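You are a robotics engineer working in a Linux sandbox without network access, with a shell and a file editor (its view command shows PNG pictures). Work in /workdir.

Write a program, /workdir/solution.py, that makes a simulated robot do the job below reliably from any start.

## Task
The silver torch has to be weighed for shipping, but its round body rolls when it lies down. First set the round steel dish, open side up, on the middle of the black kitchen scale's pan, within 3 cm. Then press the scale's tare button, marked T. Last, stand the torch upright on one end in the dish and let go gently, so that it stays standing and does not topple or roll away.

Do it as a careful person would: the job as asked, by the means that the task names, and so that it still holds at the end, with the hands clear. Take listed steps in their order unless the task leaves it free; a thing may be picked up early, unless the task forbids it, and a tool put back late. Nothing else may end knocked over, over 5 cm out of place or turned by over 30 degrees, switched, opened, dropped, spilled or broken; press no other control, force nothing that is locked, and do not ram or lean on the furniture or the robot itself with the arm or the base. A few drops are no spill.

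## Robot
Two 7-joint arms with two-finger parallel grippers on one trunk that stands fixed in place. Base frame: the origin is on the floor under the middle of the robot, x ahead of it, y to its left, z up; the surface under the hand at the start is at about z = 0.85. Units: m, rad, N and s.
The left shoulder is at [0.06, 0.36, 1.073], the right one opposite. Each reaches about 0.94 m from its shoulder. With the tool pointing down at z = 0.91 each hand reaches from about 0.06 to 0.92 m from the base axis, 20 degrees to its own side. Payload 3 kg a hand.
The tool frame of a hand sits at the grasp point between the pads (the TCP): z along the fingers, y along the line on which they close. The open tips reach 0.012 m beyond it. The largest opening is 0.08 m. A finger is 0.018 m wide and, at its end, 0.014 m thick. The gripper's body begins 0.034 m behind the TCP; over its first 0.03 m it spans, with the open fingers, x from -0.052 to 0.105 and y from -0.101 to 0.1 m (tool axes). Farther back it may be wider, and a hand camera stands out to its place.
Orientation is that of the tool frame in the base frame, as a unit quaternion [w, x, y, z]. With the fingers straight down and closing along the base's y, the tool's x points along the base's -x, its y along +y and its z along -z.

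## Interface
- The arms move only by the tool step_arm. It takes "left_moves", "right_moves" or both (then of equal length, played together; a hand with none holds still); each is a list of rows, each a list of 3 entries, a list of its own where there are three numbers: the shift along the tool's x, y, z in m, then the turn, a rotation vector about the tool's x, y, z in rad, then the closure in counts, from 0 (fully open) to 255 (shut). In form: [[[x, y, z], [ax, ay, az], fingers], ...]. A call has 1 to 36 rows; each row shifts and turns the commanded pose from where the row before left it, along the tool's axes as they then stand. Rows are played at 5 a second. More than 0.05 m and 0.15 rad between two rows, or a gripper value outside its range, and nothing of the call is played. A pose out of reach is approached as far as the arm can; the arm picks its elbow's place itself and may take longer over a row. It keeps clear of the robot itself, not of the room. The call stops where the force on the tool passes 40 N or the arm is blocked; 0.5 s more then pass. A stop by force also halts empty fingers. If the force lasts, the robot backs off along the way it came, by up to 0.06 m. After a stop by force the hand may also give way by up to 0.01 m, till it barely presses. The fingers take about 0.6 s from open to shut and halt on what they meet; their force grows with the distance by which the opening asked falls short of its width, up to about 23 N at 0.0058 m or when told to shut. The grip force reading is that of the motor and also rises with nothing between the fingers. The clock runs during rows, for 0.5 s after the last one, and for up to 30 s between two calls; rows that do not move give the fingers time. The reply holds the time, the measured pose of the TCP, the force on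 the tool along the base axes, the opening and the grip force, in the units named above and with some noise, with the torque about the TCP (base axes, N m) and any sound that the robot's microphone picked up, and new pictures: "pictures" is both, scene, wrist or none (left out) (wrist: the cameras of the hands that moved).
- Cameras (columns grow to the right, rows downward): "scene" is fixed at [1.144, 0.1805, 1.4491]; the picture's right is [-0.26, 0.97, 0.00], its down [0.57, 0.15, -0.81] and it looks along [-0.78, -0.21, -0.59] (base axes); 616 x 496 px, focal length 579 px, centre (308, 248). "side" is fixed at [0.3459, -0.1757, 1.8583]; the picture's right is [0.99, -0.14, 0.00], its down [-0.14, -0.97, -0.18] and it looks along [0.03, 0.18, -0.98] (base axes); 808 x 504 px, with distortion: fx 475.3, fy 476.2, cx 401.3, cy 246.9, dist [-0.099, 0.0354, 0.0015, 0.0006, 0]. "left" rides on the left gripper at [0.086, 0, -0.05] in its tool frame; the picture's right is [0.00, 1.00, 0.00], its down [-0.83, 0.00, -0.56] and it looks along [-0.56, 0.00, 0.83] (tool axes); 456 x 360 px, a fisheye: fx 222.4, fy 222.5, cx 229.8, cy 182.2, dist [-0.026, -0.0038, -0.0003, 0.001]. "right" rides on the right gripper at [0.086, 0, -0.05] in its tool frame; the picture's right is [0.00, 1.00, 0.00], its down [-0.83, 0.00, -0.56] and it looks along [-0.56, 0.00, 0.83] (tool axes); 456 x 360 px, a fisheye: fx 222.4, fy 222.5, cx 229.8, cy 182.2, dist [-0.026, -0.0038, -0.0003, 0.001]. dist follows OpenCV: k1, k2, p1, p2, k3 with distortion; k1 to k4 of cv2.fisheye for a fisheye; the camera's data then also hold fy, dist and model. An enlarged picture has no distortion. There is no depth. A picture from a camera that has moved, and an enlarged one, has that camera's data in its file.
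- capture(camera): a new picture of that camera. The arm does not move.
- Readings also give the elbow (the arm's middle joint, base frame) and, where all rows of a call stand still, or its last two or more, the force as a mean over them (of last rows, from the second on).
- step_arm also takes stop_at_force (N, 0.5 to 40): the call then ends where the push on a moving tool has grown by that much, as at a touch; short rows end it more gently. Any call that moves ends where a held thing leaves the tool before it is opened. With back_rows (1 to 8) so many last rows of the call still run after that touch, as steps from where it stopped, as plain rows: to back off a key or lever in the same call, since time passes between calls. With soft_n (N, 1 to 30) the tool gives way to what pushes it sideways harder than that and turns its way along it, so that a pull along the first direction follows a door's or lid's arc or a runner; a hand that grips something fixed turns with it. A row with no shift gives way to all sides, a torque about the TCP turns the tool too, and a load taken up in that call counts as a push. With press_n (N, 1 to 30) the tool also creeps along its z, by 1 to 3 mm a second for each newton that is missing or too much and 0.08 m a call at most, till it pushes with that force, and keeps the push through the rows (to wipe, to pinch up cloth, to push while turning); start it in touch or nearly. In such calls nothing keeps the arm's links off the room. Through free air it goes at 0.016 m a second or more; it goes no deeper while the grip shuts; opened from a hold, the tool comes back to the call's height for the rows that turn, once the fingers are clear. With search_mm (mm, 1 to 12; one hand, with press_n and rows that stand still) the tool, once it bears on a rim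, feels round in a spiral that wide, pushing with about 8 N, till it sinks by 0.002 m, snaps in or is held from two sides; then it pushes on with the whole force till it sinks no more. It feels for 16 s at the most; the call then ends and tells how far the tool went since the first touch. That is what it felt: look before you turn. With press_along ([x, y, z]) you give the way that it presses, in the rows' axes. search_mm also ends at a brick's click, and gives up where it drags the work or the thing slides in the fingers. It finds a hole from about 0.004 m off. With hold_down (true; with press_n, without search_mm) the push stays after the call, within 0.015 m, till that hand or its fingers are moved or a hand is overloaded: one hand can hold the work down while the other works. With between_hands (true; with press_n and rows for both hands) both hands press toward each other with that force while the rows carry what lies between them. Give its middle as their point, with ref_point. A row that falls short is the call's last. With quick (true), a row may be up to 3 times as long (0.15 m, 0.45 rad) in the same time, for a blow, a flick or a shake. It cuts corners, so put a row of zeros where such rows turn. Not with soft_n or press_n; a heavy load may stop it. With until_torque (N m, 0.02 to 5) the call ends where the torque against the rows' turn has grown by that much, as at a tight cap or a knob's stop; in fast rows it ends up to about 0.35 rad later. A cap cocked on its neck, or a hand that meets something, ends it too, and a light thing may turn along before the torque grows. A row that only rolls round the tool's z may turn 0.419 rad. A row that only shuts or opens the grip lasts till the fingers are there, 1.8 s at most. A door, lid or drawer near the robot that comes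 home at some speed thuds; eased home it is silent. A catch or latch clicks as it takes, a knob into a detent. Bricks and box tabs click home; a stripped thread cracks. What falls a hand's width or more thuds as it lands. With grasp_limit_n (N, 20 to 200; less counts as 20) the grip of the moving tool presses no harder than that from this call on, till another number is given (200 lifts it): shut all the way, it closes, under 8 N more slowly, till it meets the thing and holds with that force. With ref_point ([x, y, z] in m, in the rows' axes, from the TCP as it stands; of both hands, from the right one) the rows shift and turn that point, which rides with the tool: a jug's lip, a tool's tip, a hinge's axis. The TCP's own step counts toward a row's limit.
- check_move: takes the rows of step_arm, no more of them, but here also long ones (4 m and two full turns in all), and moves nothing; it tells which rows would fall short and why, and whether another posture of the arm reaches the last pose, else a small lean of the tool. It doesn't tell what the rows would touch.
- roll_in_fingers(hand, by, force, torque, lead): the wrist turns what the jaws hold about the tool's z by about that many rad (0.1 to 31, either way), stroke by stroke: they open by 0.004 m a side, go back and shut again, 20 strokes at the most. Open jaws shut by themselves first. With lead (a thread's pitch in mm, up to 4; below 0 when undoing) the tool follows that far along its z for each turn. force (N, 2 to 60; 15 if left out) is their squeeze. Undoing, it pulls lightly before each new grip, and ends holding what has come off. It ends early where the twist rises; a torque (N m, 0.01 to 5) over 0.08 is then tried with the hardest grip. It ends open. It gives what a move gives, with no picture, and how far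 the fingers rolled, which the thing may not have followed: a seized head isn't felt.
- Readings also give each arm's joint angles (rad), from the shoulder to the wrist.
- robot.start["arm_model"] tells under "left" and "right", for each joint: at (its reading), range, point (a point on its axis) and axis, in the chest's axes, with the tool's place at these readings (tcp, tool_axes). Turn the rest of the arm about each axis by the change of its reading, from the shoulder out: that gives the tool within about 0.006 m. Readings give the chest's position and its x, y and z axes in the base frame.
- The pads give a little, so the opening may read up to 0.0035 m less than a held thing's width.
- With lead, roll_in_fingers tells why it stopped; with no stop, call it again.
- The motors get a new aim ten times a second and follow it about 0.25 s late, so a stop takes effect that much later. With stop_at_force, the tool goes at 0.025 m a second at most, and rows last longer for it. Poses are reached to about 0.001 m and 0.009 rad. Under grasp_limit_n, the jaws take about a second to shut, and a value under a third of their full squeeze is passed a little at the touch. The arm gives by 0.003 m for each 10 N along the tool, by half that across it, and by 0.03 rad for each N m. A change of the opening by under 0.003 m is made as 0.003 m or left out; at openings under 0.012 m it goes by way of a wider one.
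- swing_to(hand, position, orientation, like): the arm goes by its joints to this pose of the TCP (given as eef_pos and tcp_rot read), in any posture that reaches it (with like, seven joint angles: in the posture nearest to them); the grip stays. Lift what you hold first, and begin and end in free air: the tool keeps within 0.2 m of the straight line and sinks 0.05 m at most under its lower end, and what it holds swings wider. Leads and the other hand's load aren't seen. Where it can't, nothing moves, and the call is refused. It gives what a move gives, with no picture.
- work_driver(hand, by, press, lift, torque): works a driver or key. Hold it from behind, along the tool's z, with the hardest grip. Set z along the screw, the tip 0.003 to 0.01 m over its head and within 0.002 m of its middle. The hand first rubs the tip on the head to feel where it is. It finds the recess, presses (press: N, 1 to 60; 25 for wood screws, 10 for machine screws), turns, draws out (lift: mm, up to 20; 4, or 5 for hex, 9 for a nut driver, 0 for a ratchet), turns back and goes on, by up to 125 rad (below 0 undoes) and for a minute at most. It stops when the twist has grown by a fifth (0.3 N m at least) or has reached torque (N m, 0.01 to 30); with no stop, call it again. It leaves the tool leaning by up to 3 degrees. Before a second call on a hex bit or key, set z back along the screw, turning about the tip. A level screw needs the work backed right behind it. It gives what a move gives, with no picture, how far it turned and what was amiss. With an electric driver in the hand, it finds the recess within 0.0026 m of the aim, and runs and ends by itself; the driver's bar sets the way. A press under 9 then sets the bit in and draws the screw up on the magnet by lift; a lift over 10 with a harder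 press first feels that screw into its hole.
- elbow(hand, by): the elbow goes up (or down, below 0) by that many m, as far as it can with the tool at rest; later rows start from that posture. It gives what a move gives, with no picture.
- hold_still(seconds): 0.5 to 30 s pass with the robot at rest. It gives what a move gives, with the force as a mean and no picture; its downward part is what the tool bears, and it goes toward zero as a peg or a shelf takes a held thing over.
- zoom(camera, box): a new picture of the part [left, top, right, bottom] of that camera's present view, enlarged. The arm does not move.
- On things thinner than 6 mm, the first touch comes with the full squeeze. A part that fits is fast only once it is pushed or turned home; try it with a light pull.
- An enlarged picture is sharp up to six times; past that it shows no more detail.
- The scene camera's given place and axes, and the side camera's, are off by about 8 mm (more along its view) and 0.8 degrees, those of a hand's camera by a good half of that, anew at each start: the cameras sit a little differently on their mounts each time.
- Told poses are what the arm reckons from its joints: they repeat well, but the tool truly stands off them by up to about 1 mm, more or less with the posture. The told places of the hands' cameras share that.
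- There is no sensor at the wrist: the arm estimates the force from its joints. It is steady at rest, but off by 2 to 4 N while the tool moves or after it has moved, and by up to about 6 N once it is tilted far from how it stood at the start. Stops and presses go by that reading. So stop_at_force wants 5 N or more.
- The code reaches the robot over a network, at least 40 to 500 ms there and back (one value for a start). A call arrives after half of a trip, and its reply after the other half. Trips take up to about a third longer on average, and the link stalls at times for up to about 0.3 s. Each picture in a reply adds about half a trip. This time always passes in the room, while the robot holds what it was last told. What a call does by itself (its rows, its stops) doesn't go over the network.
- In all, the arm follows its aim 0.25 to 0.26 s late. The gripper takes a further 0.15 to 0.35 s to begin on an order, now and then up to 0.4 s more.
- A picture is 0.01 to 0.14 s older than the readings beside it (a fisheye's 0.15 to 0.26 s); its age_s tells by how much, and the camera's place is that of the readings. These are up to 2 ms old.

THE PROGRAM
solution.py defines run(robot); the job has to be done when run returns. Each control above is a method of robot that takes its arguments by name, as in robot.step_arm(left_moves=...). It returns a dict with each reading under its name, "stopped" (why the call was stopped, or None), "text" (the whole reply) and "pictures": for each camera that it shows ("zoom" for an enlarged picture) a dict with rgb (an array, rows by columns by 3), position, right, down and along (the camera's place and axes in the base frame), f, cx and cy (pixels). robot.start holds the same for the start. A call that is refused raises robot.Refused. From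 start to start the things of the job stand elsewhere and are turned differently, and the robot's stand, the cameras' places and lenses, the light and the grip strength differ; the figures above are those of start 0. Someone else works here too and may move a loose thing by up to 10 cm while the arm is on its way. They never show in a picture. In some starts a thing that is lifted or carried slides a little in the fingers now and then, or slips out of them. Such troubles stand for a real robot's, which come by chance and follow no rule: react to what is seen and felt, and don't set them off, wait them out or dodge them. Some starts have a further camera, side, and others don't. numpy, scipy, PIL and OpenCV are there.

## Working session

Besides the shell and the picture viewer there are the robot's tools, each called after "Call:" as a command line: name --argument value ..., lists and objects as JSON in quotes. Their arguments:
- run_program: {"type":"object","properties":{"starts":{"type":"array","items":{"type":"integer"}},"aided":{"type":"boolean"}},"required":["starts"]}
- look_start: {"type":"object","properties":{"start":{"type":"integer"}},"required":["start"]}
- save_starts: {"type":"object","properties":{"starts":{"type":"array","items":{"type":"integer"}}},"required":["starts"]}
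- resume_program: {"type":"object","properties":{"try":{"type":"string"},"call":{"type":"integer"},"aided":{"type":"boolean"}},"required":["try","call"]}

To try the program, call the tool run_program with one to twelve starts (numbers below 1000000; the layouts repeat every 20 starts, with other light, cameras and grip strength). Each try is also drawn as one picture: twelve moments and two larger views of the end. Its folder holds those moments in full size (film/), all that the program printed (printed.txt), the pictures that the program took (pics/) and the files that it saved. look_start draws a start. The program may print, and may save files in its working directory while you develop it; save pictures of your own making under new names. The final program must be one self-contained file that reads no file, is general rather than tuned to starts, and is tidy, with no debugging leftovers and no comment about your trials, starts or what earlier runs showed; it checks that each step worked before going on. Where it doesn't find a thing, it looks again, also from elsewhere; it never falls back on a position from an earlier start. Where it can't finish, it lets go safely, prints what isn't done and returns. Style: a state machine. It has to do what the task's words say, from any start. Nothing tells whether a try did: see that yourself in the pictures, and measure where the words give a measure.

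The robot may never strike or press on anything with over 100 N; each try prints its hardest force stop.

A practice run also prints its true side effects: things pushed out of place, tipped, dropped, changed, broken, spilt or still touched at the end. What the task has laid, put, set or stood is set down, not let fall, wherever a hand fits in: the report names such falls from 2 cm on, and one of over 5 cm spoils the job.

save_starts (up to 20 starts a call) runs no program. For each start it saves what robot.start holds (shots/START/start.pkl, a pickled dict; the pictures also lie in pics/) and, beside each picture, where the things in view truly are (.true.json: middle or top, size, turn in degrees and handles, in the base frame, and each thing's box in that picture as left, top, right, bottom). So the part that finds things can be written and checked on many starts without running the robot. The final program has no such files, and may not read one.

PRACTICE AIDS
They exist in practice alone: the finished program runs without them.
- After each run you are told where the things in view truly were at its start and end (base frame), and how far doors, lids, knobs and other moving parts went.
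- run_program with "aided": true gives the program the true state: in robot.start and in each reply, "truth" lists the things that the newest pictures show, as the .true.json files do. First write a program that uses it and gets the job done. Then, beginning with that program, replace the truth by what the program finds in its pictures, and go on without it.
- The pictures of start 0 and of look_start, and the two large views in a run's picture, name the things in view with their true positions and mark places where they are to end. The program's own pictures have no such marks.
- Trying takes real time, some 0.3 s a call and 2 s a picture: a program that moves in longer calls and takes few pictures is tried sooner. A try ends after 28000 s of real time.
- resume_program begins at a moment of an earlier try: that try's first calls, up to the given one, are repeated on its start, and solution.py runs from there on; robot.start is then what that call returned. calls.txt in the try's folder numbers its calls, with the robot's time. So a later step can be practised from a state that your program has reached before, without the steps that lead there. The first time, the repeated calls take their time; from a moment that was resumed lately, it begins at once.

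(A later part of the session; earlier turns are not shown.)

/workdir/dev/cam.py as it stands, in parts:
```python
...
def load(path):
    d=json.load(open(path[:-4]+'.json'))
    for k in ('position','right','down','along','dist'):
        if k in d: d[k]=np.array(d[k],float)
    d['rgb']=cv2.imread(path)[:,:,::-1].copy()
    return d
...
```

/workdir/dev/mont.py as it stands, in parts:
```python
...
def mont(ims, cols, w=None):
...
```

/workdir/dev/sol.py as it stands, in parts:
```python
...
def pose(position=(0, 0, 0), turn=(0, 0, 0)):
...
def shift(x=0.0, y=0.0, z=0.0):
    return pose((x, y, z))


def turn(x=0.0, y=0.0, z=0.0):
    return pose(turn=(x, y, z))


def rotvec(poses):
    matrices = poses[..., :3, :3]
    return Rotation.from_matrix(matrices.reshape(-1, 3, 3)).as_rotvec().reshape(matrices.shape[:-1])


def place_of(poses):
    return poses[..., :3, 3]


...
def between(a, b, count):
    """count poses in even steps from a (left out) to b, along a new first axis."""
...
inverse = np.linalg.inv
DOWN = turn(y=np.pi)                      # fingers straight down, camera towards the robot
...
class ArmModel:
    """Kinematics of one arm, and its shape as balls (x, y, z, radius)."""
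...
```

```bash
cd /workdir; cat dev/src/b_vision.py; cat dev/src/c_arm.py; cat dev/off.py; cat dev/build.sh; cat dev/summ.py; cat /tmp/a.py
```

```text
# ---------------------------------------------------------------------------- seeing

def edge_field(rgb):
    """Thin edges as unit vectors of twice their normal's angle, so that the sign drops out."""
    image = cv2.GaussianBlur(rgb.astype(np.float32), (0, 0), 0.9)
    dx, dy = (cv2.Sobel(image, cv2.CV_32F, *order) / 8 for order in ((1, 0), (0, 1)))
    strongest = (dx * dx + dy * dy).argmax(2)[..., None]
    dx, dy = (np.take_along_axis(d, strongest, 2)[..., 0] for d in (dx, dy))
    ridge = cv2.Canny((16 * dx).astype(np.int16), (16 * dy).astype(np.int16), 20, 36,
                      L2gradient=True) > 0
    weight = ridge / (dx * dx + dy * dy + np.float32(2.5 ** 2))
    return np.dstack([(dx * dx - dy * dy) * weight, 2 * dx * dy * weight])


def widened(field, sigma):
    field = cv2.GaussianBlur(field, (0, 0), sigma) * np.float32(sigma * np.sqrt(2 * np.pi))
    return field / np.maximum(1, np.hypot(field[..., :1], field[..., 1:]))


def sample(image, pixels):
    flat = pixels.reshape(-1, pixels.shape[-2], 2).astype(np.float32)
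    values = cv2.remap(image, flat, None, cv2.INTER_LINEAR)
    return values.reshape(pixels.shape[:-1] + image.shape[2:])


def table_grid(step, height=0.0):
    x, y = np.meshgrid(*(np.arange(*limits, step) for limits in AREA), indexing="ij")
    return np.dstack([x, y, np.full(x.shape, TABLE + height)])


class View:
    """A picture with its camera, and with the parts of it that the robot's own arms hide."""

    def __init__(self, picture, balls):
        self.camera = picture
        self.rgb = np.ascontiguousarray(picture["rgb"])
        self.eye = np.array(picture["position"], float)
        self.axes = np.array([picture[key] for key in ("right", "down", "along")], float)
        self.edges = edge_field(self.rgb)
        self.free_range = self._free_range(balls)
        self._fields = {}

    def project(self, points):
        camera = self.camera
        x, y, z = np.moveaxis((points - self.eye) @ self.axes.T, -1, 0)
        across = np.hypot(x, y) + 1e-9
        k = camera.get("dist")
        if camera.get("model") == "fisheye":
            angle = np.minimum(np.arctan2(across, z), 1.7)
            radius = angle * np.polyval([*k[::-1], 1], angle * angle)
        else:
            radius = np.minimum(across / np.maximum(z, 1e-3), 3)
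            if k is not None:
                radius = radius * np.polyval([k[4], k[1], k[0], 1], np.minimum(radius ** 2, 1.5))
        return np.stack([camera["cx"] + camera["f"] * radius * x / across,
                         camera["cy"] + camera.get("fy", camera["f"]) * radius * y / across], -1)

    def _free_range(self, balls):
        """For each pixel, how far its ray runs before it meets the robot."""
        free = np.full(self.rgb.shape[:2], 9, np.float32)
        ranges = np.linalg.norm(balls[:, :3] - self.eye, axis=1)
        ring = circle(1, 0, np.linspace(0, 2 * np.pi, 16, endpoint=False))[0]
        for index in np.argsort(-ranges):
            centre, radius, reach = balls[index, :3], balls[index, 3], ranges[index]
            sight = (centre - self.eye) / reach
            if reach > 1.2 * radius and sight @ self.axes[2] > 0.2:
                across = np.linalg.svd(sight[None])[2][1:]
                rim = centre + ring[:, :2] @ across * radius / np.sqrt(1 - (radius / reach) ** 2)
                cv2.fillConvexPoly(free, np.rint(self.project(rim)).astype(np.int32), float(reach))
        if self.camera.get("model") == "fisheye":
            rows, columns = np.indices(free.shape)
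            off_centre = np.hypot(columns - free.shape[1] / 2, rows - free.shape[0] / 2)
            free[off_centre > 0.485 * free.shape[1]] = 0
        return cv2.erode(free, np.ones((5, 5)), borderType=cv2.BORDER_CONSTANT, borderValue=0)

    def sees(self, points, pixels):
        return sample(self.free_range, pixels) > np.linalg.norm(points - self.eye, axis=-1)

    def rectified(self, points):
        """The colours that lie behind a grid of points, and where the grid is in view."""
        pixels = self.project(points)
        return sample(self.rgb, pixels), self.sees(points, pixels)

    def support(self, thing, poses, slack):
        """For each pose: the summed fit of its outline to the edges, and the share in view."""
        points, tangents, weights = thing.outline(apply(inverse(poses), self.eye[None])[:, 0])
        pixels = self.project(apply(poses, points))
        dx, dy = np.moveaxis(self.project(apply(poses, points + 1e-4 * tangents)) - pixels, -1, 0)
        sigma = slack * self.camera["f"] / np.linalg.norm(place_of(poses[0]) - self.eye)
        level = int(np.clip(np.rint(2 * np.log2(sigma)), 0, 8))
        if level not in self._fields:
            self._fields[level] = widened(self.edges, 2 ** (level / 2))
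        edge = sample(self._fields[level], pixels)
        fit = (edge[..., 0] * (dy * dy - dx * dx) - edge[..., 1] * 2 * dx * dy) / (
            dx * dx + dy * dy + 1e-12)
        weights = weights / weights.sum(1, keepdims=True) * self.sees(apply(poses, points), pixels)
        return (np.maximum(fit, -0.2) * weights).sum(1), weights.sum(1)


def match(thing, poses, views, slack=0.0015):
    """How well the outline lies on edges in the views: about 1 at best, about 0 for chance."""
    fit, share = np.sum([view.support(thing, poses.reshape(-1, 4, 4), slack) for view in views], 0)
    return (fit / np.maximum(share, 0.5 * len(views))).reshape(poses.shape[:-2])


def refine(thing, start, views, spread, frame=None):
    """The pose near start that fits the views best, and its match.

    spread says how far it may shift along and turn about the axes of frame (default: the base).
    """
    random = np.random.default_rng(0)
    pivot = moved_to(pose() if frame is None else frame, place_of(start))

    def varied(steps):
        return pivot @ pose(steps[..., :3], steps[..., 3:]) @ inverse(pivot) @ start

    mean, steps = np.zeros(6), random.normal(size=(400, 6)) * spread
    for slack in (0.004, 0.004, 0.003, 0.0025, 0.002, 0.0015, 0.001, 0.001):
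        steps[0] = mean
        best = steps[np.argsort(-match(thing, varied(steps), views, slack))[:20]]
        mean = best.mean(0)
        steps = (mean + 0.3 * random.normal(size=(160, 20)) @ (best - mean)
                 + 0.06 * random.normal(size=(160, 6)) * spread)
    return varied(mean), float(match(thing, varied(mean), views))


def proposals(thing, views, rise, count):
    """The likeliest resting poses on a level top that lies rise above the table."""
    step, half = 0.003, 56
    grid = table_grid(step, rise + thing.EDGE_HEIGHT)
    field, cover = 0, 0
    for view in views:
        rgb, seen = view.rectified(grid)
        field = field + widened(edge_field(rgb) * seen[..., None], 1.2)
        cover = cover + seen
    field = cv2.split((field / np.maximum(cover, 1.5)[..., None]).astype(np.float32))
    resting, maps = thing.resting(), []
    for rest in resting:
        points, tangents, weights = thing.outline(apply(inverse(rest), np.array([[0, 0, 9.0]])))
        points = apply(rest, points.reshape(-1, 3))
        along = tangents.reshape(-1, 3) @ rest[:3, :3].T
        weights = weights[0] * (np.abs(points[:, 2] - thing.EDGE_HEIGHT) < 0.025)
        cells = tuple(half + np.rint(points[:, :2].T / step).astype(int))
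        twice = 2 * np.arctan2(along[:, 0], along[:, 1])
        total = 0
        for channel, wave in zip(field, (np.cos(twice), np.sin(twice))):
            kernel = np.zeros((2 * half + 1,) * 2, np.float32)
            np.add.at(kernel, cells, -wave * weights)
            total = total + cv2.filter2D(channel, -1, kernel, borderType=cv2.BORDER_CONSTANT)
        maps.append(total)
    maps, found = np.array(maps), []
    for _ in range(count):
        k, i, j = np.unravel_index(maps.argmax(), maps.shape)
        found.append(shift(*grid[i, j, :2], TABLE + rise) @ resting[k])
        alike = np.arange(k - 5, k + 6) % len(resting)
        maps[alike, max(i - 10, 0):i + 11, max(j - 10, 0):j + 11] = -np.inf
    return found


# ---------------------------------------------------------------------------- the arms

class ArmModel:
    """Kinematics of one arm, and its shape as balls (x, y, z, radius)."""
    HAND = np.array([(0, y, z, radius) for y in np.linspace(-0.078, 0.078, 7)
                     for z, radius in ((-0.056, 0.023), (-0.08, 0.028))]
                    + [(0.086, 0, -0.054, 0.022), (0.05, 0, -0.085, 0.018),
                       (-0.036, 0, -0.052, 0.021), (0, 0, -0.13, 0.047), (0, 0.06, -0.125, 0.03),
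                       (0, -0.06, -0.125, 0.03), (0, 0, -0.19, 0.05), (0, 0, -0.245, 0.05)])

    def __init__(self, start, side):
        model = start["arm_model"][side]
        chest = pose(start["chest position"])
        chest[:3, :3] = np.transpose(start["chest axes"])
        tool = pose(model["tcp"], Rotation.from_matrix(np.transpose(model["tool_axes"])).as_rotvec())
        self.sign = 1 if side == "left" else -1
        self.zero = np.array(model["at"])
        self.low, self.high = np.transpose(model["range"])
        self.points = apply(chest, np.array(model["point"]))
        self.axes = np.array(model["axis"]) @ chest[:3, :3].T
        self.tool = chest @ tool

    def forward(self, joints):
        """For rows of joint angles: the tool's poses, and a point and the axis of each joint."""
        turns = pose(self.points, (joints - self.zero)[..., None] * self.axes) @ pose(-self.points)
        link, points, axes = np.tile(np.eye(4), (len(joints), 1, 1)), [], []
        for j in range(7):
            points.append(apply(link, self.points[j:j + 1]))
            axes.append(link[:, :3, :3] @ self.axes[j])
            link = link @ turns[:, j]
        return link @ self.tool, np.concatenate(points, 1), np.stack(axes, 1)

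    def approach(self, joints, goals, rounds):
        """Move the joints as little as possible to the goals, as the robot's controller does."""
        for _ in range(rounds):
            tool, points, axes = self.forward(joints)
            error = np.concatenate([place_of(goals) - place_of(tool),
                                    0.3 * rotvec(goals @ inverse(tool))], 1)
            rates = np.concatenate([np.cross(axes, place_of(tool)[:, None] - points), 0.3 * axes], 2)
            gram = rates.transpose(0, 2, 1) @ rates + 1e-4 * np.eye(6)
            step = (rates @ np.linalg.solve(gram, error[..., None]))[..., 0]
            step /= np.maximum(1, np.abs(step).max(1, keepdims=True) / 0.5)
            joints = np.clip(joints + step, self.low, self.high)
        return joints, np.linalg.norm(error, axis=1)

    def balls(self, joints, opening):
        """The arm as balls for rows of joint angles; the last four are the fingers."""
        tool, points, axes = self.forward(joints)
        shoulder, elbow, wrist = points[:, 1], points[:, 3], points[:, 5]
        back = axes[:, 4] * np.sign(np.sum(axes[:, 4] * (elbow - wrist), 1, keepdims=True))
        lobe = -self.sign * axes[:, 5]
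        links = [(shoulder, 0.1), ((shoulder + points[:, 2]) / 2, 0.08), (points[:, 2], 0.085),
                 (elbow, 0.1), (wrist + 0.32 * back, 0.075), (wrist + 0.23 * back, 0.062),
                 (wrist + 0.15 * back + 0.06 * lobe, 0.045),
                 (wrist + 0.08 * back + 0.085 * lobe, 0.04),
                 (wrist + 0.08 * lobe, 0.052), (wrist, 0.058)]
        fingers = [(0, side * (opening / 2 + y), z, radius) for side in (-1, 1)
                   for y, z, radius in ((0.016, -0.02, 0.013), (0.006, 0.002, 0.011))]
        hand = np.vstack([self.HAND, fingers])
        centres = np.concatenate([np.stack([link[0] for link in links], 1),
                                  apply(tool, hand[:, :3])], 1)
        radii = np.concatenate([[link[1] for link in links], hand[:, 3]])
        return np.dstack([centres, np.broadcast_to(radii, centres.shape[:2])])
import sys, pickle, time; sys.path.insert(0,'/workdir/dev')
from sol import *; from summ import truth; from mont import mont
np.set_printoptions(precision=3,suppress=True,linewidth=160)
def views_of(d,start=None):
    start=start or d
    balls=np.vstack([ArmModel(start,s).balls(np.array([d[s+'_joint angles']]),d[s+'_width'])[0] for s in('left','right')])
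    return {k:View(p,balls) for k,p in d['pictures'].items()}
def true_poses(T):
    o={}
    if 'steel parts dish' in T: o[Dish]=shift(*T['steel parts dish']['centre'][:2],T['steel parts dish']['centre'][2]-0.021)
    if 'kitchen scale pan' in T: o[Scale]=shift(*T['kitchen scale pan']['top'][:2],TABLE)@turn(z=np.radians(T['kitchen scale pan']['yaw']+90))
    if 'torch' in T: o[Torch]=shift(*T['torch']['centre'][:2],TABLE)@Torch.lying(np.radians(T['torch']['yaw']+180))
    return o
def draw(v,things,scale=1,edges=False,mask=True):
    im=v.rgb.copy()
    if mask: im[v.free_range<5]=(im[v.free_range<5]*[0.6,0.6,1]).astype(np.uint8)
    if edges: im[np.hypot(v.edges[...,0],v.edges[...,1])>0.3]=(0,200,0)
    im=cv2.resize(im,None,fx=scale,fy=scale,interpolation=cv2.INTER_CUBIC)
    for th,p in things:
        pts,t,w=th.outline(apply(inverse(p),v.eye[None]))
        for q,ww in zip(v.project(apply(p,pts.reshape(-1,3))),w[0]):
            if ww: cv2.circle(im,tuple(np.rint((q+.5)*scale-.5).astype(int)),1,(255,0,0),-1)
    return im[:,:,::-1]
#!/bin/bash
cd /workdir/dev; cat src/*.py > sol.py
if [ "$1" = "rec" ]; then cat sol.py recorder.py > ../solution.py; elif [ "$1" = "final" ]; then cp sol.py ../solution.py; fi
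import pickle, json, glob, sys
import numpy as np
def truth(s):
    out={}
    for f in glob.glob(f'/workdir/shots/{s}/pics/*.true.json'):
        for t in json.load(open(f))['things']:
            out.setdefault(t['name'],t)
    return out
if __name__=='__main__':
  for s in map(int,sys.argv[1:]):
    d=pickle.load(open(f'shots/{s}/start.pkl','rb'))
    T=truth(s)
    print(s, list(d['pictures']), d['left_eef_pos'], d['right_eef_pos'], d['chest position'], 'scene',d['pictures']['scene']['position'], d['pictures']['scene']['rgb'].shape)
    for n in ['steel parts dish','parts dish','kitchen scale','kitchen scale pan','kitchen scale tare button','torch']:
        t=T.get(n)
        print('   ',n, {k:v for k,v in t.items() if k in('centre','top','size','yaw','tilt','foot_top_z')} if t else None)
    print('    others:',[n for n in T if n not in ['steel parts dish','parts dish','kitchen scale','kitchen scale pan','kitchen scale tare button','torch'] and 'key' not in n])
import sys; sys.path.insert(0,'/workdir/dev')
from off import *
ims=[]
for s in range(20):
    d=pickle.load(open(f'/workdir/shots/{s}/start.pkl','rb')); V=views_of(d); P=true_poses(truth(s)); vs=list(V.values())
    line=f'{s:2d}'; res=[]
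    for th in (Dish,Scale,Torch):
        t0=time.time(); c=proposals(th,vs,0,4); t1=time.time()
        r=sorted([refine(th,p,vs,(.005,.005,0,0,0,.05)) for p in c],key=lambda x:-x[1]); t2=time.time()
        p=r[0][0]; res.append((th,p)); ang=0 if th is Dish else np.degrees(np.linalg.norm(rotvec(inverse(p)@P[th])))
        other=[x[1] for x in r if distance(x[0],P[th])>0.03 or (th is not Dish and np.linalg.norm(rotvec(inverse(x[0])@P[th]))>.5)]
        line+=f' | {th.__name__} e={distance(p,P[th])*1000:4.0f} a={ang:3.0f} m={r[0][1]:.2f} false={max(other+[0]):.2f} {t1-t0:.1f}+{t2-t1:.1f}s'
    print(line)
    if s in(0,8): ims+=[draw(v,res,1,edges=(s==8)) for v in vs]
cv2.imwrite('/workdir/dev/m1.png',mont(ims,4,500))
```

```bash
cd /workdir; cat dev/mont.py; ls shots/0 shots/0/pics; python - <<'E'
import sys; sys.path.insert(0,'dev')
from off import *
ims=[]
for s in (1,5,12):
    d=pickle.load(open(f'/workdir/shots/{s}/start.pkl','rb'))
    ims+=[p['rgb'][:,:,::-1] for p in d['pictures'].values()]
    print({k:(p['rgb'].shape,p['f'],p.get('model')) for k,p in d['pictures'].items()})
cv2.imwrite('dev/m1.png',mont(ims,4,500))
print([k for k in d])
E
```

```text
import sys, cv2, numpy as np
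def mont(ims, cols, w=None):
    if w: ims=[cv2.resize(i,(w,int(i.shape[0]*w/i.shape[1])),interpolation=cv2.INTER_AREA if w<i.shape[1] else cv2.INTER_CUBIC) for i in ims]
    H=max(i.shape[0] for i in ims); W=max(i.shape[1] for i in ims)
    rows=(len(ims)+cols-1)//cols
    o=np.zeros((rows*H,cols*W,3),np.uint8)
    for k,i in enumerate(ims):
        if i.ndim==2: i=cv2.cvtColor(i,cv2.COLOR_GRAY2BGR)
        o[k//cols*H:k//cols*H+i.shape[0],k%cols*W:k%cols*W+i.shape[1]]=i
    return o
if __name__=='__main__':
    out=sys.argv[1]; cols=int(sys.argv[2]); w=int(sys.argv[3])
    ims=[]
    for f in sys.argv[4:]:
        i=cv2.imread(f)
        if i is None: continue
        ims.append(i)
    cv2.imwrite(out,mont(ims,cols,w))
shots/0:
pics
start.pkl

shots/0/pics:
000_left.json
000_left.png
000_left.true.json
000_right.json
000_right.png
000_right.true.json
000_scene.json
000_scene.png
000_scene.true.json
000_side.json
000_side.png
000_side.true.json
{'scene': ((496, 616, 3), 549.4, None), 'right': ((360, 456, 3), 222.4, 'fisheye'), 'left': ((360, 456, 3), 222.4, 'fisheye'), 'side': ((504, 808, 3), 580.2, 'radial')}
{'scene': ((496, 616, 3), 594.5, None), 'right': ((360, 456, 3), 222.4, 'fisheye'), 'left': ((360, 456, 3), 222.4, 'fisheye'), 'side': ((504, 808, 3), 499.6, 'radial')}
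{'scene': ((496, 616, 3), 515.4, None), 'right': ((360, 456, 3), 222.4, 'fisheye'), 'left': ((360, 456, 3), 222.4, 'fisheye'), 'side': ((504, 808, 3), 415.6, 'radial')}
['stopped', 'text', 'time_s', 'left_eef_pos', 'left_tcp_rot', 'left_ft_force', 'left_ft_torque', 'left_width', 'left_grasp_force', 'left_joint angles', 'left_elbow', 'right_eef_pos', 'right_tcp_rot', 'right_ft_force', 'right_ft_torque', 'right_width', 'right_grasp_force', 'right_joint angles', 'right_elbow', 'chest position', 'chest axes', 'pictures', 'arm_model']
```

View /workdir/dev/m1.png

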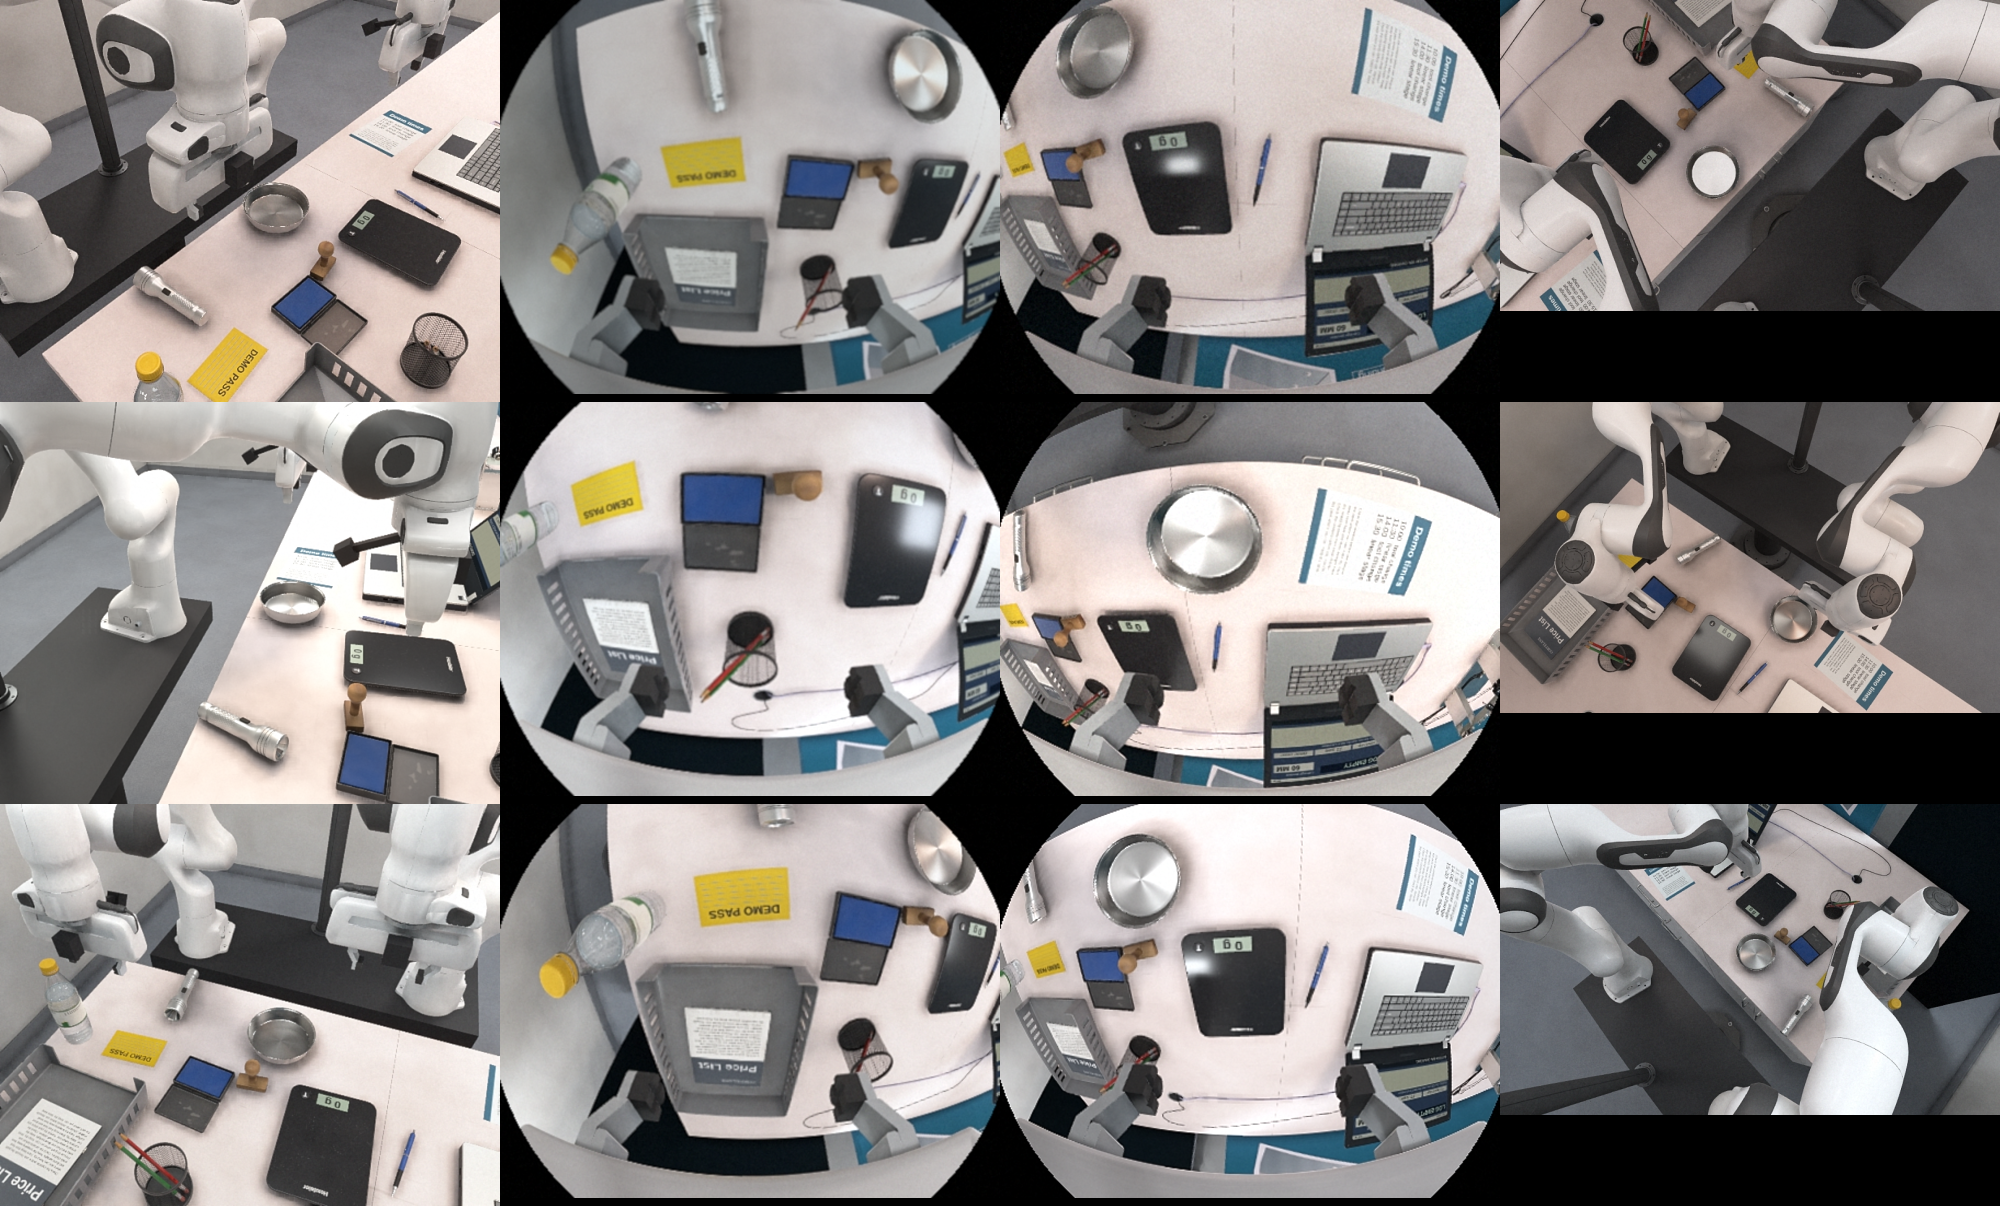

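```bash
cd /workdir; for d in runs/*; do echo $d $(ls $d/pics | grep -c 'png$') $(ls $d/pics | grep -c 'true'); done; cat dev/xlib.py | head -80; cat dev/cam.py | head -30
```

```text
runs/002_start0 16 0
runs/003_start0 24 0
runs/003_start4 23 0
runs/003_start9 22 0
runs/004_start11 17 0
runs/004_start13 17 0
runs/004_start4 17 0
runs/005_start14 21 0
runs/005_start7 21 0
runs/006_start11 6 0
import numpy as np
from scipy.spatial.transform import Rotation as Rot
def quat2R(q): return Rot.from_quat([q[1],q[2],q[3],q[0]]).as_matrix()
def R2quat(R):
    q=Rot.from_matrix(R).as_quat(); return [float(q[3]),float(q[0]),float(q[1]),float(q[2])]
DOWN=np.diag([-1.,1,-1])
def Rz(a): return Rot.from_rotvec([0,0,a]).as_matrix()
def Ry(a): return Rot.from_rotvec([0,a,0]).as_matrix()
class H:
    def __init__(s,robot,side):
        s.r=robot; s.side=side; s.grip=0; s.upd(robot.start)
    def upd(s,d):
        s.d=d
        if s.side+'_eef_pos' in d:
            s.p=np.array(d[s.side+'_eef_pos']); s.R=quat2R(d[s.side+'_tcp_rot'])
        return d
    def rows(s,p,R,step=0.04,ang=0.14):
        rv=Rot.from_matrix(s.R.T@R).as_rotvec(); dp=np.array(p)-s.p
        n=max(1,int(np.ceil(max(np.linalg.norm(dp)/step,np.linalg.norm(rv)/ang))))
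        out=[];Rc=s.R
        for i in range(n):
            out.append([(Rc.T@dp/n).tolist(),(rv/n).tolist(),s.grip]); Rc=Rc@Rot.from_rotvec(rv/n).as_matrix()
        return out
    def go(s,p,R=None,step=0.04,ang=0.14,**kw):
        R=s.R if R is None else R
        rows=s.rows(p,R,step,ang)
        for i in range(0,len(rows),36):
            d=s.upd(s.r.step_arm(**{s.side+'_moves':rows[i:i+36]},**kw))
            if d['stopped']: break
        print(s.side,'go',np.round(p,4),'err',np.round(s.p-p,4),np.round(Rot.from_matrix(R.T@s.R).as_rotvec(),4),'F',d[s.side+'_ft_force'],'w',d[s.side+'_width'],'stop',d['stopped'],'q',d[s.side+'_joint angles'])
        return d
    def fingers(s,g,n=1,**kw):
        s.grip=g
        d=s.upd(s.r.step_arm(**{s.side+'_moves':[[[0,0,0],[0,0,0],g]]*n},**kw))
        print(s.side,'fingers',g,d[s.side+'_width'],d[s.side+'_grasp_force'],d[s.side+'_ft_force'],d[s.side+'_ft_torque'],d['stopped'])
        return d
def tr(d,name):
    for t in d.get('truth',[]):
        if t['name']==name: return t
import json, numpy as np, cv2
def load(path):
    d=json.load(open(path[:-4]+'.json'))
    for k in ('position','right','down','along','dist'):
        if k in d: d[k]=np.array(d[k],float)
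    d['rgb']=cv2.imread(path)[:,:,::-1].copy()
    return d
def project(c,P):
    v=np.asarray(P)-c['position']
    x,y,z=v@c['right'],v@c['down'],v@c['along']
    m=c.get('model')
    if m=='fisheye':
        r=np.hypot(x,y)+1e-9; t=np.arctan2(r,z); k=c['dist']; t2=t*t
        s=t*(1+t2*(k[0]+t2*(k[1]+t2*(k[2]+t2*k[3]))))/r; a,b=x*s,y*s
    else:
        a,b=x/z,y/z
        if m=='radial':
            k=c['dist']; r2=a*a+b*b; g=1+r2*(k[0]+r2*(k[1]+r2*k[4]))
            a,b=a*g+2*k[2]*a*b+k[3]*(r2+2*a*a), b*g+k[2]*(r2+2*b*b)+2*k[3]*a*b
    return np.stack([c['cx']+c['f']*a,c['cy']+c.get('fy',c['f'])*b],-1)
def ortho(c,org,ex,ey,nx,ny,res):
    i,j=np.meshgrid(np.arange(nx)-nx/2,np.arange(ny)-ny/2)
    P=np.asarray(org)+res*(i[...,None]*np.asarray(ex)+j[...,None]*np.asarray(ey))
    uv=project(c,P).astype(np.float32)
    return cv2.remap(c['rgb'],uv[...,0],uv[...,1],cv2.INTER_CUBIC)
def grid(im,res,step=0.01):
    im=im.copy(); H,W=im.shape[:2]; n=step/res
    for k in range(-20,21):
        x=int(round(W/2+k*n)); y=int(round(H/2+k*n)); col=(255,0,0) if k%5==0 else (0,160,255)
        if 0<=x<W: im[::4,x]=col
```

```bash
cd /workdir; grep -h -o "stop [a-zA-Z].* q " runs/*/printed.txt | sort | uniq -c; cat runs/005_start14/printed.txt | cut -c1-220 | head -60; cat runs/005_start14/calls.txt | cut -c1-160 | head -12; python - <<'E'
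import pickle
d=pickle.load(open('shots/0/start.pkl','rb'))
print(d['arm_model']['right']); print(d['text'][:1500])
E
```

```text
    129 stop None q 
      1 stop stopped in row 11 (left hand): the force on the tool changed by as much as was asked; the commanded pose now lies on the row's line, as far along as the tool got q 
      1 stop stopped in row 12 (left hand): the force on the tool changed by as much as was asked; the commanded pose now lies on the row's line, as far along as the tool got q 
      2 stop stopped in row 14 (left hand): the force on the tool changed by as much as was asked; the commanded pose now lies on the row's line, as far along as the tool got q 
      1 stop stopped in row 14 (right hand): the arm was blocked (forearm on something outside); the commanded pose is now the measured one q 
      1 stop stopped in row 19 (left hand): the force on the tool changed by as much as was asked; the commanded pose now lies on the row's line, as far along as the tool got q 
      1 stop stopped in row 19 (left hand): the force on the tool passed its limit at 40 N (the readings are from after the stop); the commanded pose is now the measured one q 
      2 stop stopped in row 4 (left hand): the force on the tool changed by as much as was asked; the commanded pose now lies on the row's line, as far along as the tool got q 
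      1 stop stopped in row 4 (right hand): the held thing left the tool; the commanded pose is now the measured one q 
      1 stop stopped in row 5 (left hand): the force on the tool changed by as much as was asked; the commanded pose now lies on the row's line, as far along as the tool got q 
      1 stop stopped in row 5 (right hand): the held thing left the tool; the commanded pose is now the measured one q 
      1 stop stopped in row 6 (right hand): the force on the tool changed by as much as was asked; the commanded pose now lies on the row's line, as far along as the tool got q 
      3 stop stopped in row 6 (right hand): the held thing left the tool; the commanded pose is now the measured one q 
right go [ 0.45 -0.3   1.15] err [ 0.0003 -0.0001 -0.0004] [-0.004 -0.004  0.   ] F [1.2, 0.9, -0.3] w 0.08 stop None q [0.194, -0.522, -0.037, 2.384, -0.016, 1.274, 0.168]
left go [0.558 0.262 0.961] err [-0.0002  0.0002  0.0002] [0.001  0.0003 0.002 ] F [-0.3, -0.9, -1.1] w 0.0395 stop None q [0.096, 0.03, 0.028, 2.356, 0.456, 0.771, -0.209]
   truth steel parts dish ([0.528, 0.193, 0.871], -175.0, 0, [0.85, 0.892])
left go [0.528  0.2714 0.919 ] err [-0.0004  0.     -0.0002] [ 0.001  -0.002   0.0003] F [0.9, -0.9, -0.3] w 0.0395 stop None q [0.094, 0.037, 0.031, 2.477, 0.527, 0.654, -0.3]
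left go [0.528 0.259 0.881] err [ 0.0005 -0.0002 -0.0002] [-0.001   0.0003  0.002 ] F [0.6, 0.3, 0.4] w 0.0395 stop None q [0.11, 0.136, 0.058, 2.471, 0.592, 0.562, -0.344]
left fingers 255 0.0027 34.0 [3.0, -1.7, 1.2] [-0.33, -0.14, 0.2] None
   truth steel parts dish ([0.525, 0.191, 0.872], -179.0, 1, [0.849, 0.895])
left go [0.528 0.259 0.921] err [-0.0015  0.0002 -0.0015] [-0.0111  0.0039 -0.0006] F [0.0, -0.6, -4.5] w 0.0027 stop None q [0.112, 0.035, 0.045, 2.477, 0.51, 0.648, -0.257]
   truth steel parts dish ([0.521, 0.192, 0.908], -180.0, 2, [0.883, 0.933])
left go [0.778 0.197 0.921] err [ 0.0002 -0.0012  0.0009] [0.0033 0.0009 0.0059] F [0.1, 0.3, -4.1] w 0.0027 stop None q [0.138, 0.721, 0.031, 1.417, 0.354, 0.984, -0.04]
   truth steel parts dish ([0.773, 0.129, 0.911], -180.0, 2, [0.887, 0.935])
left go [0.778 0.197 0.894] err [-0.0004  0.0002  0.0054] [ 0.0112  0.0056 -0.0029] F [1.1, 1.2, -2.5] w 0.0027 stop stopped in row 14 (left hand): the force on the tool changed by as much as was asked; the commanded pos
   truth steel parts dish ([0.772, 0.13, 0.89], -180.0, 1, [0.867, 0.912])
left fingers 130 0.0397 0.1 [1.0, 0.9, -0.6] [-0.13, -0.01, 0.12] None
left go [0.7777 0.2121 0.9471] err [-0.0004  0.0003 -0.0005] [0.001 0.    0.   ] F [0.8, -0.1, -1.2] w 0.0397 stop None q [0.119, 0.677, 0.026, 1.424, 0.349, 1.023, -0.042]
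left go [0.677 0.07  0.969] err [ 0.001   0.0011 -0.0003] [-0.002 -0.006 -0.002] F [1.1, 0.2, -1.7] w 0.0 stop None q [0.483, 0.503, -0.052, 1.63, 0.024, 1.005, 0.426]
   truth steel parts dish ([0.772, 0.13, 0.889], -180.0, 0, [0.868, 0.91])
left go [0.677 0.07  0.893] err [-0.0006 -0.0015  0.0018] [0.004 0.004 0.   ] F [0.4, 0.0, -0.8] w 0.0 stop None q [0.475, 0.604, -0.04, 1.667, 0.035, 0.873, 0.419]
left go [0.677 0.07  0.874] err [-0.0001 -0.0005  0.0079] [0.006 0.002 0.   ] F [-0.6, 1.1, 1.6] w 0.0 stop stopped in row 19 (left hand): the force on the tool changed by as much as was asked; the commanded pose now lie
, [-0.0001, 0.0001, 1.0]]
heard: click
stopped in row 19 (left hand): the force on the tool changed by as much as was asked; the commanded pose now lies on the row's line, as far along as the tool got
{'name': 'kitchen scale tare button', 'centre': [0.677, 0.07, 0.868], 'handles': [[0.677, 0.07, 0.87]], 'moves': 'slides', 'axis': [0.0, 0.0, -1.0], 'now': 0.0006, 'shut_open': [0.0, 0.002]}
left go [0.697 0.1   0.969] err [-0.0002 -0.0005 -0.002 ] [-0.006 -0.002  0.   ] F [-0.6, -0.1, -0.3] w 0.0 stop None q [0.435, 0.527, -0.054, 1.595, 0.024, 1.023, 0.375]
left go [0.5  0.48 1.15] err [ 0.0003 -0.0001  0.0008] [ 0.0015 -0.0055  0.0028] F [0.6, 0.3, -1.9] w 0.0 stop None q [0.093, -0.344, -0.318, 2.211, -0.105, 1.26, -1.227]
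right go [ 0.474 -0.276  1.072] err [-0.0003 -0.0001  0.0003] [-0.005   0.0033 -0.0013] F [0.2, 0.1, 0.4] w 0.061 stop None q [0.55, -0.398, -0.325, 2.461, -0.147, 1.07, -1.663]
right go [ 0.474 -0.276  0.952] err [ 0.0002  0.0003 -0.0005] [-0.001  -0.0026  0.0013] F [1.0, 0.2, 0.7] w 0.061 stop None q [0.899, -0.236, -0.717, 2.616, -0.241, 0.723, -3.58]
   truth torch ([0.474, -0.276, 0.872], -133.0, 0, [0.85, 0.894])
right go [ 0.4822 -0.2672  0.909 ] err [-0.0007 -0.0002  0.    ] [ 0.0029  0.0034 -0.0031] F [1.6, -0.2, 0.0] w 0.061 stop None q [1.168, -0.096, -0.97, 2.62, -0.14, 0.579, -3.649]
right go [ 0.4822 -0.2672  0.869 ] err [ 0.0011 -0.0002  0.0007] [-0.0002 -0.0045  0.0058] F [0.7, 0.2, 0.5] w 0.061 stop None q [2.098, -0.182, -1.939, 2.608, -0.368, 0.499, -3.477]
right fingers 255 0.0291 33.9 [0.7, 0.1, 0.4] [0.06, 0.01, 0.05] None
{'stopped': None, 'text': 'right hand would fall short: row 6 (row 6: joint 1, 5 at its end (1 is at the shoulder); short by 0.107 m and 0.017 rad; another posture of the arm reaches the last pose)', 'right hand would fa
right go [ 0.4822 -0.2672  0.909 ] err [-0.001   0.0007  0.0001] [ 0.0008 -0.0018 -0.0031] F [0.8, 0.1, -2.8] w 0.0291 stop None q [1.473, -0.178, -1.293, 2.611, -0.307, 0.604, -3.526]
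right go [ 0.5101 -0.1431  0.9095] err [ 0.0001 -0.0002 -0.0001] [-0.0011  0.0039  0.0026] F [1.1, -0.6, -1.1] w 0.0291 stop None q [2.44, -0.279, -2.009, 2.381, -0.412, 0.677, -2.939]
right go [ 0.538 -0.019  0.91 ] err [-0.0007  0.0002  0.    ] [ 0.0025 -0.0037 -0.003 ] F [1.2, -0.9, -1.8] w 0.0291 stop None q [2.744, -0.656, -2.047, 2.03, -0.744, 0.925, -2.304]
right go [ 0.538 -0.019  0.97 ] err [ 0.0008 -0.0002  0.    ] [-0.002   0.0052 -0.002 ] F [1.3, 0.5, -4.5] w 0.0291 stop None q [2.508, -0.412, -1.883, 2.3, -1.861, 0.531, -1.304]
right go [ 0.538 -0.019  1.02 ] err [-0.0001 -0.0005 -0.0002] [ 0.002  -0.0028  0.0004] F [2.8, 0.1, -6.4] w 0.0291 stop None q [2.543, -0.319, -1.808, 2.51, -2.672, 1.201, -0.522]
right go [0.778 0.131 1.02 ] err [-0.0904 -0.0577  0.0006] [-0.0036 -0.0112  0.0015] F [1.8, 0.3, -5.8] w 0.0291 stop None q [2.855, -0.913, -2.025, 1.901, -2.855, 1.108, -0.948]
   truth torch ([0.685, 0.072, 1.008], 160.0, 90, [0.925, 1.092])
right go [0.6876 0.0733 0.9906] err [-0.0005 -0.0007  0.0242] [-0.0038 -0.0126  0.0017] F [2.2, 0.0, -5.3] w 0.0291 stop None q [2.859, -0.918, -2.032, 1.902, -2.864, 1.115, -0.942]
right go [0.6871 0.0726 0.9848] err [-0.0012 -0.0017  0.0248] [-0.0122 -0.0242  0.0003] F [3.0, 0.9, -5.8] w 0.0291 stop None q [2.859, -0.922, -2.033, 1.909, -2.852, 1.121, -0.946]
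   truth torch ([0.683, 0.07, 0.997], -179.0, 89, [0.913, 1.081])
right fingers 0 0.0798 0.1 [3.0, 1.2, -3.9] [0.23, -0.49, 0.1] None
right go [0.6087 0.0503 1.0096] err [-0.0003  0.0002 -0.0003] [-0.0024 -0.0008  0.0044] F [1.6, -1.0, -3.3] w 0.0798 stop None q [2.747, -0.798, -1.946, 2.201, -2.829, 1.278, -0.859]
right go [0.6084 0.0505 1.1093] err [-0.0006  0.0005 -0.    ] [-0.0036  0.0024 -0.0032] F [2.8, 0.5, -4.4] w 0.0798 stop None q [2.578, -0.665, -1.726, 2.178, -2.667, 1.136, -0.951]
   truth torch ([0.673, 0.067, 0.951], 26.0, 93, [0.866, 1.036])
1 1.9 s step_arm
2 3.6 s step_arm
3 4.9 s step_arm
4 7.3 s step_arm
5 8.7 s step_arm
6 10.2 s step_arm
7 12.9 s step_arm
8 16.7 s step_arm
9 18.5 s step_arm
10 19.9 s step_arm
11 21.9 s step_arm
12 24.4 s step_arm
{'at': [0.27925, -0.14277, 0.09756, 2.17904, 0.01588, 1.10462, 0.36931], 'range': [[-2.86234, 2.86234], [-1.72788, 1.72788], [-2.86234, 2.86234], [0.10472, 3.03687], [-2.86234, 2.86234], [-0.57596, 3.12414], [-3.64774, 2.07694]], 'point': [[0.06, -0.36, 0.0], [0.06, -0.36, 0.0], [0.0168, -0.3724, 0.3128], [0.0927, -0.3423, 0.3245], [0.4468, -0.204, 0.2256], [0.4468, -0.204, 0.2256], [0.5288, -0.1722, 0.1187]], 'axis': [[0.0, 0.0, 1.0], [-0.2757, 0.9613, 0.0], [-0.1368, -0.0392, 0.9898], [-0.3671, 0.9301, -0.0139], [0.8333, 0.3222, -0.4493], [-0.3604, 0.9328, 0.0004], [0.0001, 0.0004, -1.0]], 'slides': [False, False, False, False, False, False, False], 'tcp': [0.5289, -0.1722, 0.0187], 'tool_axes': [[-1.0, 0.0005, -0.0001], [0.0005, 1.0, 0.0004], [0.0001, 0.0004, -1.0]]}
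time_s: 0.0
left_eef_pos: [0.4784, 0.2823, 1.0823]
left_tcp_rot: [0.0, 0.0, 1.0, 0.0]
left_ft_force: [0.0, 0.0, 0.0]
left_ft_torque: [0.0, 0.0, 0.0]
left_width: 0.0799
left_grasp_force: 0.0
left_joint angles: [0.072, -0.382, 0.105, 2.44, 0.044, 1.082, 0.147]
left_elbow: [0.0179, 0.354, 1.3971]
right_eef_pos: [0.5287, -0.1724, 1.0917]
right_tcp_rot: [0.0, 0.0, 1.0, 0.0]
right_ft_force: [0.0, 0.0, 0.0]
right_ft_torque: [0.0, 0.0, 0.0]
right_width: 0.0799
right_grasp_force: 0.0
right_joint angles: [0.279, -0.143, 0.098, 2.178, 0.016, 1.105, 0.37]
right_elbow: [0.093, -0.342, 1.397]
chest position: [0.0002, -0.0002, 1.073]
chest axes: [[1.0, -0.0002, 0.0], [0.0002, 1.0, 0.0], [0.0, 0.0, 1.0]]
```

```bash
cd /workdir/dev; cat > src/d_hand.py <<'E'


class Trouble(Exception):
    """A step did not go as planned."""


class Hand:
    """One arm with its gripper: its latest readings and its moves."""

    def __init__(self, robot, side):
        self.robot, self.side = robot, side
        self.model = ArmModel(robot.start, side)
        self.closure = 0
        self._note(robot.start)

    def _note(self, reply):
        w, x, y, z = reply[f"{self.side}_tcp_rot"]
        self.pose = pose(reply[f"{self.side}_eef_pos"], Rotation.from_quat((x, y, z, w)).as_rotvec())
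        self.joints = np.array(reply[f"{self.side}_joint angles"])
        self.width = reply[f"{self.side}_width"]
        return reply

    def _play(self, steps, **options):
        rows = [[place_of(step).tolist(), rotvec(step).tolist(), self.closure] for step in steps]
        return self._note(self.robot.step_arm(**{f"{self.side}_moves": rows}, **options))

    def _follow(self, goals, stride, **options):
        path = [self.pose]
        for goal in goals:
            step = inverse(path[-1]) @ goal
            count = max(np.linalg.norm(place_of(step)) / stride, np.linalg.norm(rotvec(step)) / 0.14)
            path += list(between(path[-1], goal, int(count) + 1))
        steps = inverse(np.array(path[:-1])) @ path[1:]
        for first in range(0, len(steps), 36):
            reply = self._play(steps[first:first + 36], **options)
            if reply["stopped"]:
                break
        return reply

    def _check_arrival(self, goal, reply):
        error = inverse(goal) @ self.pose
        if reply["stopped"]:
            raise Trouble(reply["stopped"])
        if np.linalg.norm(place_of(error)) > 0.012 or np.linalg.norm(rotvec(error)) > 0.08:
            raise Trouble(f"the {self.side} hand fell short of its goal")

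    def move(self, *goals, stride=0.04, **options):
        """Go through the poses in straight lines."""
        self._check_arrival(goals[-1], self._follow(goals, stride, **options))

    def swing(self, goal, joints):
        """Go to a pose by the joints, so as to arrive in a chosen posture."""
        x, y, z, w = Rotation.from_rotvec(rotvec(goal)).as_quat().tolist()
        reply = self.robot.swing_to(hand=self.side, position=place_of(goal).tolist(),
                                    orientation=[w, x, y, z], like=joints.tolist())
        self._check_arrival(goal, self._note(reply))

    def touch_down(self, depth, stride):
        """Sink slowly till the hand or its load meets something; returns the robot's reply."""
        reply = self._follow([shift(z=-depth) @ self.pose], stride, stop_at_force=5)
        if "as much as was asked" not in (reply["stopped"] or ""):
            raise Trouble(reply["stopped"] or "nothing was felt where a touch was due")
        return reply

    def grip(self, opening):
        """Set the opening between the fingers; 0 squeezes what lies between them."""
        self.closure = int(round(255 * (1 - opening / 0.08)))
        self._play([pose()])

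    def balls(self):
        return self.model.balls(self.joints[None], self.width)[0]
E
cat > recorder.py <<'E'


# ---- development only: records every call
import pickle as _pickle, time as _time
class _Rec:
    def __init__(s, robot):
        s._r = robot; s.start = robot.start; s.Refused = robot.Refused; s.log = [('start', {}, robot.start)]
    def __getattr__(s, name):
        f = getattr(s._r, name)
        def g(**kw):
            try: d = f(**kw)
            except s.Refused as e:
                s.log.append((name, kw, {'refused': str(e)})); raise
            s.log.append((name, kw, d)); return d
        return g
_run = run
def run(robot):
    global REC
    REC = _Rec(robot)
    try: _run(REC)
    finally:
        for n, kw, d in REC.log:
            for p in (d.get('pictures') or {}).values():
                if 'rgb' in p: p['png'] = cv2.imencode('.png', np.ascontiguousarray(p.pop('rgb')))[1]
        _pickle.dump(REC.log, open('log.pkl', 'wb'))
E
cat > collect.py <<'E'

def run(robot):
    L,R=Hand(robot,'left'),Hand(robot,'right')
    T={}
    def see(d):
        for t in d.get('truth',[]): T[t['name']]=t
    see(robot.start)
    L.move(shift(0.40,0.27,1.17)@DOWN); R.move(shift(0.40,-0.27,1.17)@DOWN)
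    for c in robot.start['pictures']: see(robot.capture(camera=c))
    d=T['steel parts dish']['centre']; s=T['kitchen scale pan']['top']; t=T['torch']['centre']; yaw=np.radians(T['torch']['yaw'])
    R.move(shift(0.40,-0.42,1.17)@DOWN)
    g=shift(d[0],d[1]+0.066,0.881)@turn(x=-np.radians(18))@DOWN
    L.move(g@shift(z=-0.11)); robot.capture(camera='left')
    L.move(shift(s[0]-0.06,s[1],1.05)@DOWN); robot.capture(camera='left')
    L.move(shift(0.40,0.42,1.17)@DOWN)
    if abs(yaw)>np.pi/2: yaw-=np.pi*np.sign(yaw)
    R.move(shift(t[0]-0.03,t[1],1.15)@turn(z=yaw)@DOWN); robot.capture(camera='right')
    R.move(shift(t[0],t[1],0.99)@turn(z=yaw)@DOWN); robot.capture(camera='right')
E
./build.sh; cat sol.py collect.py recorder.py > ../solution.py
```

```text
(no output)
```

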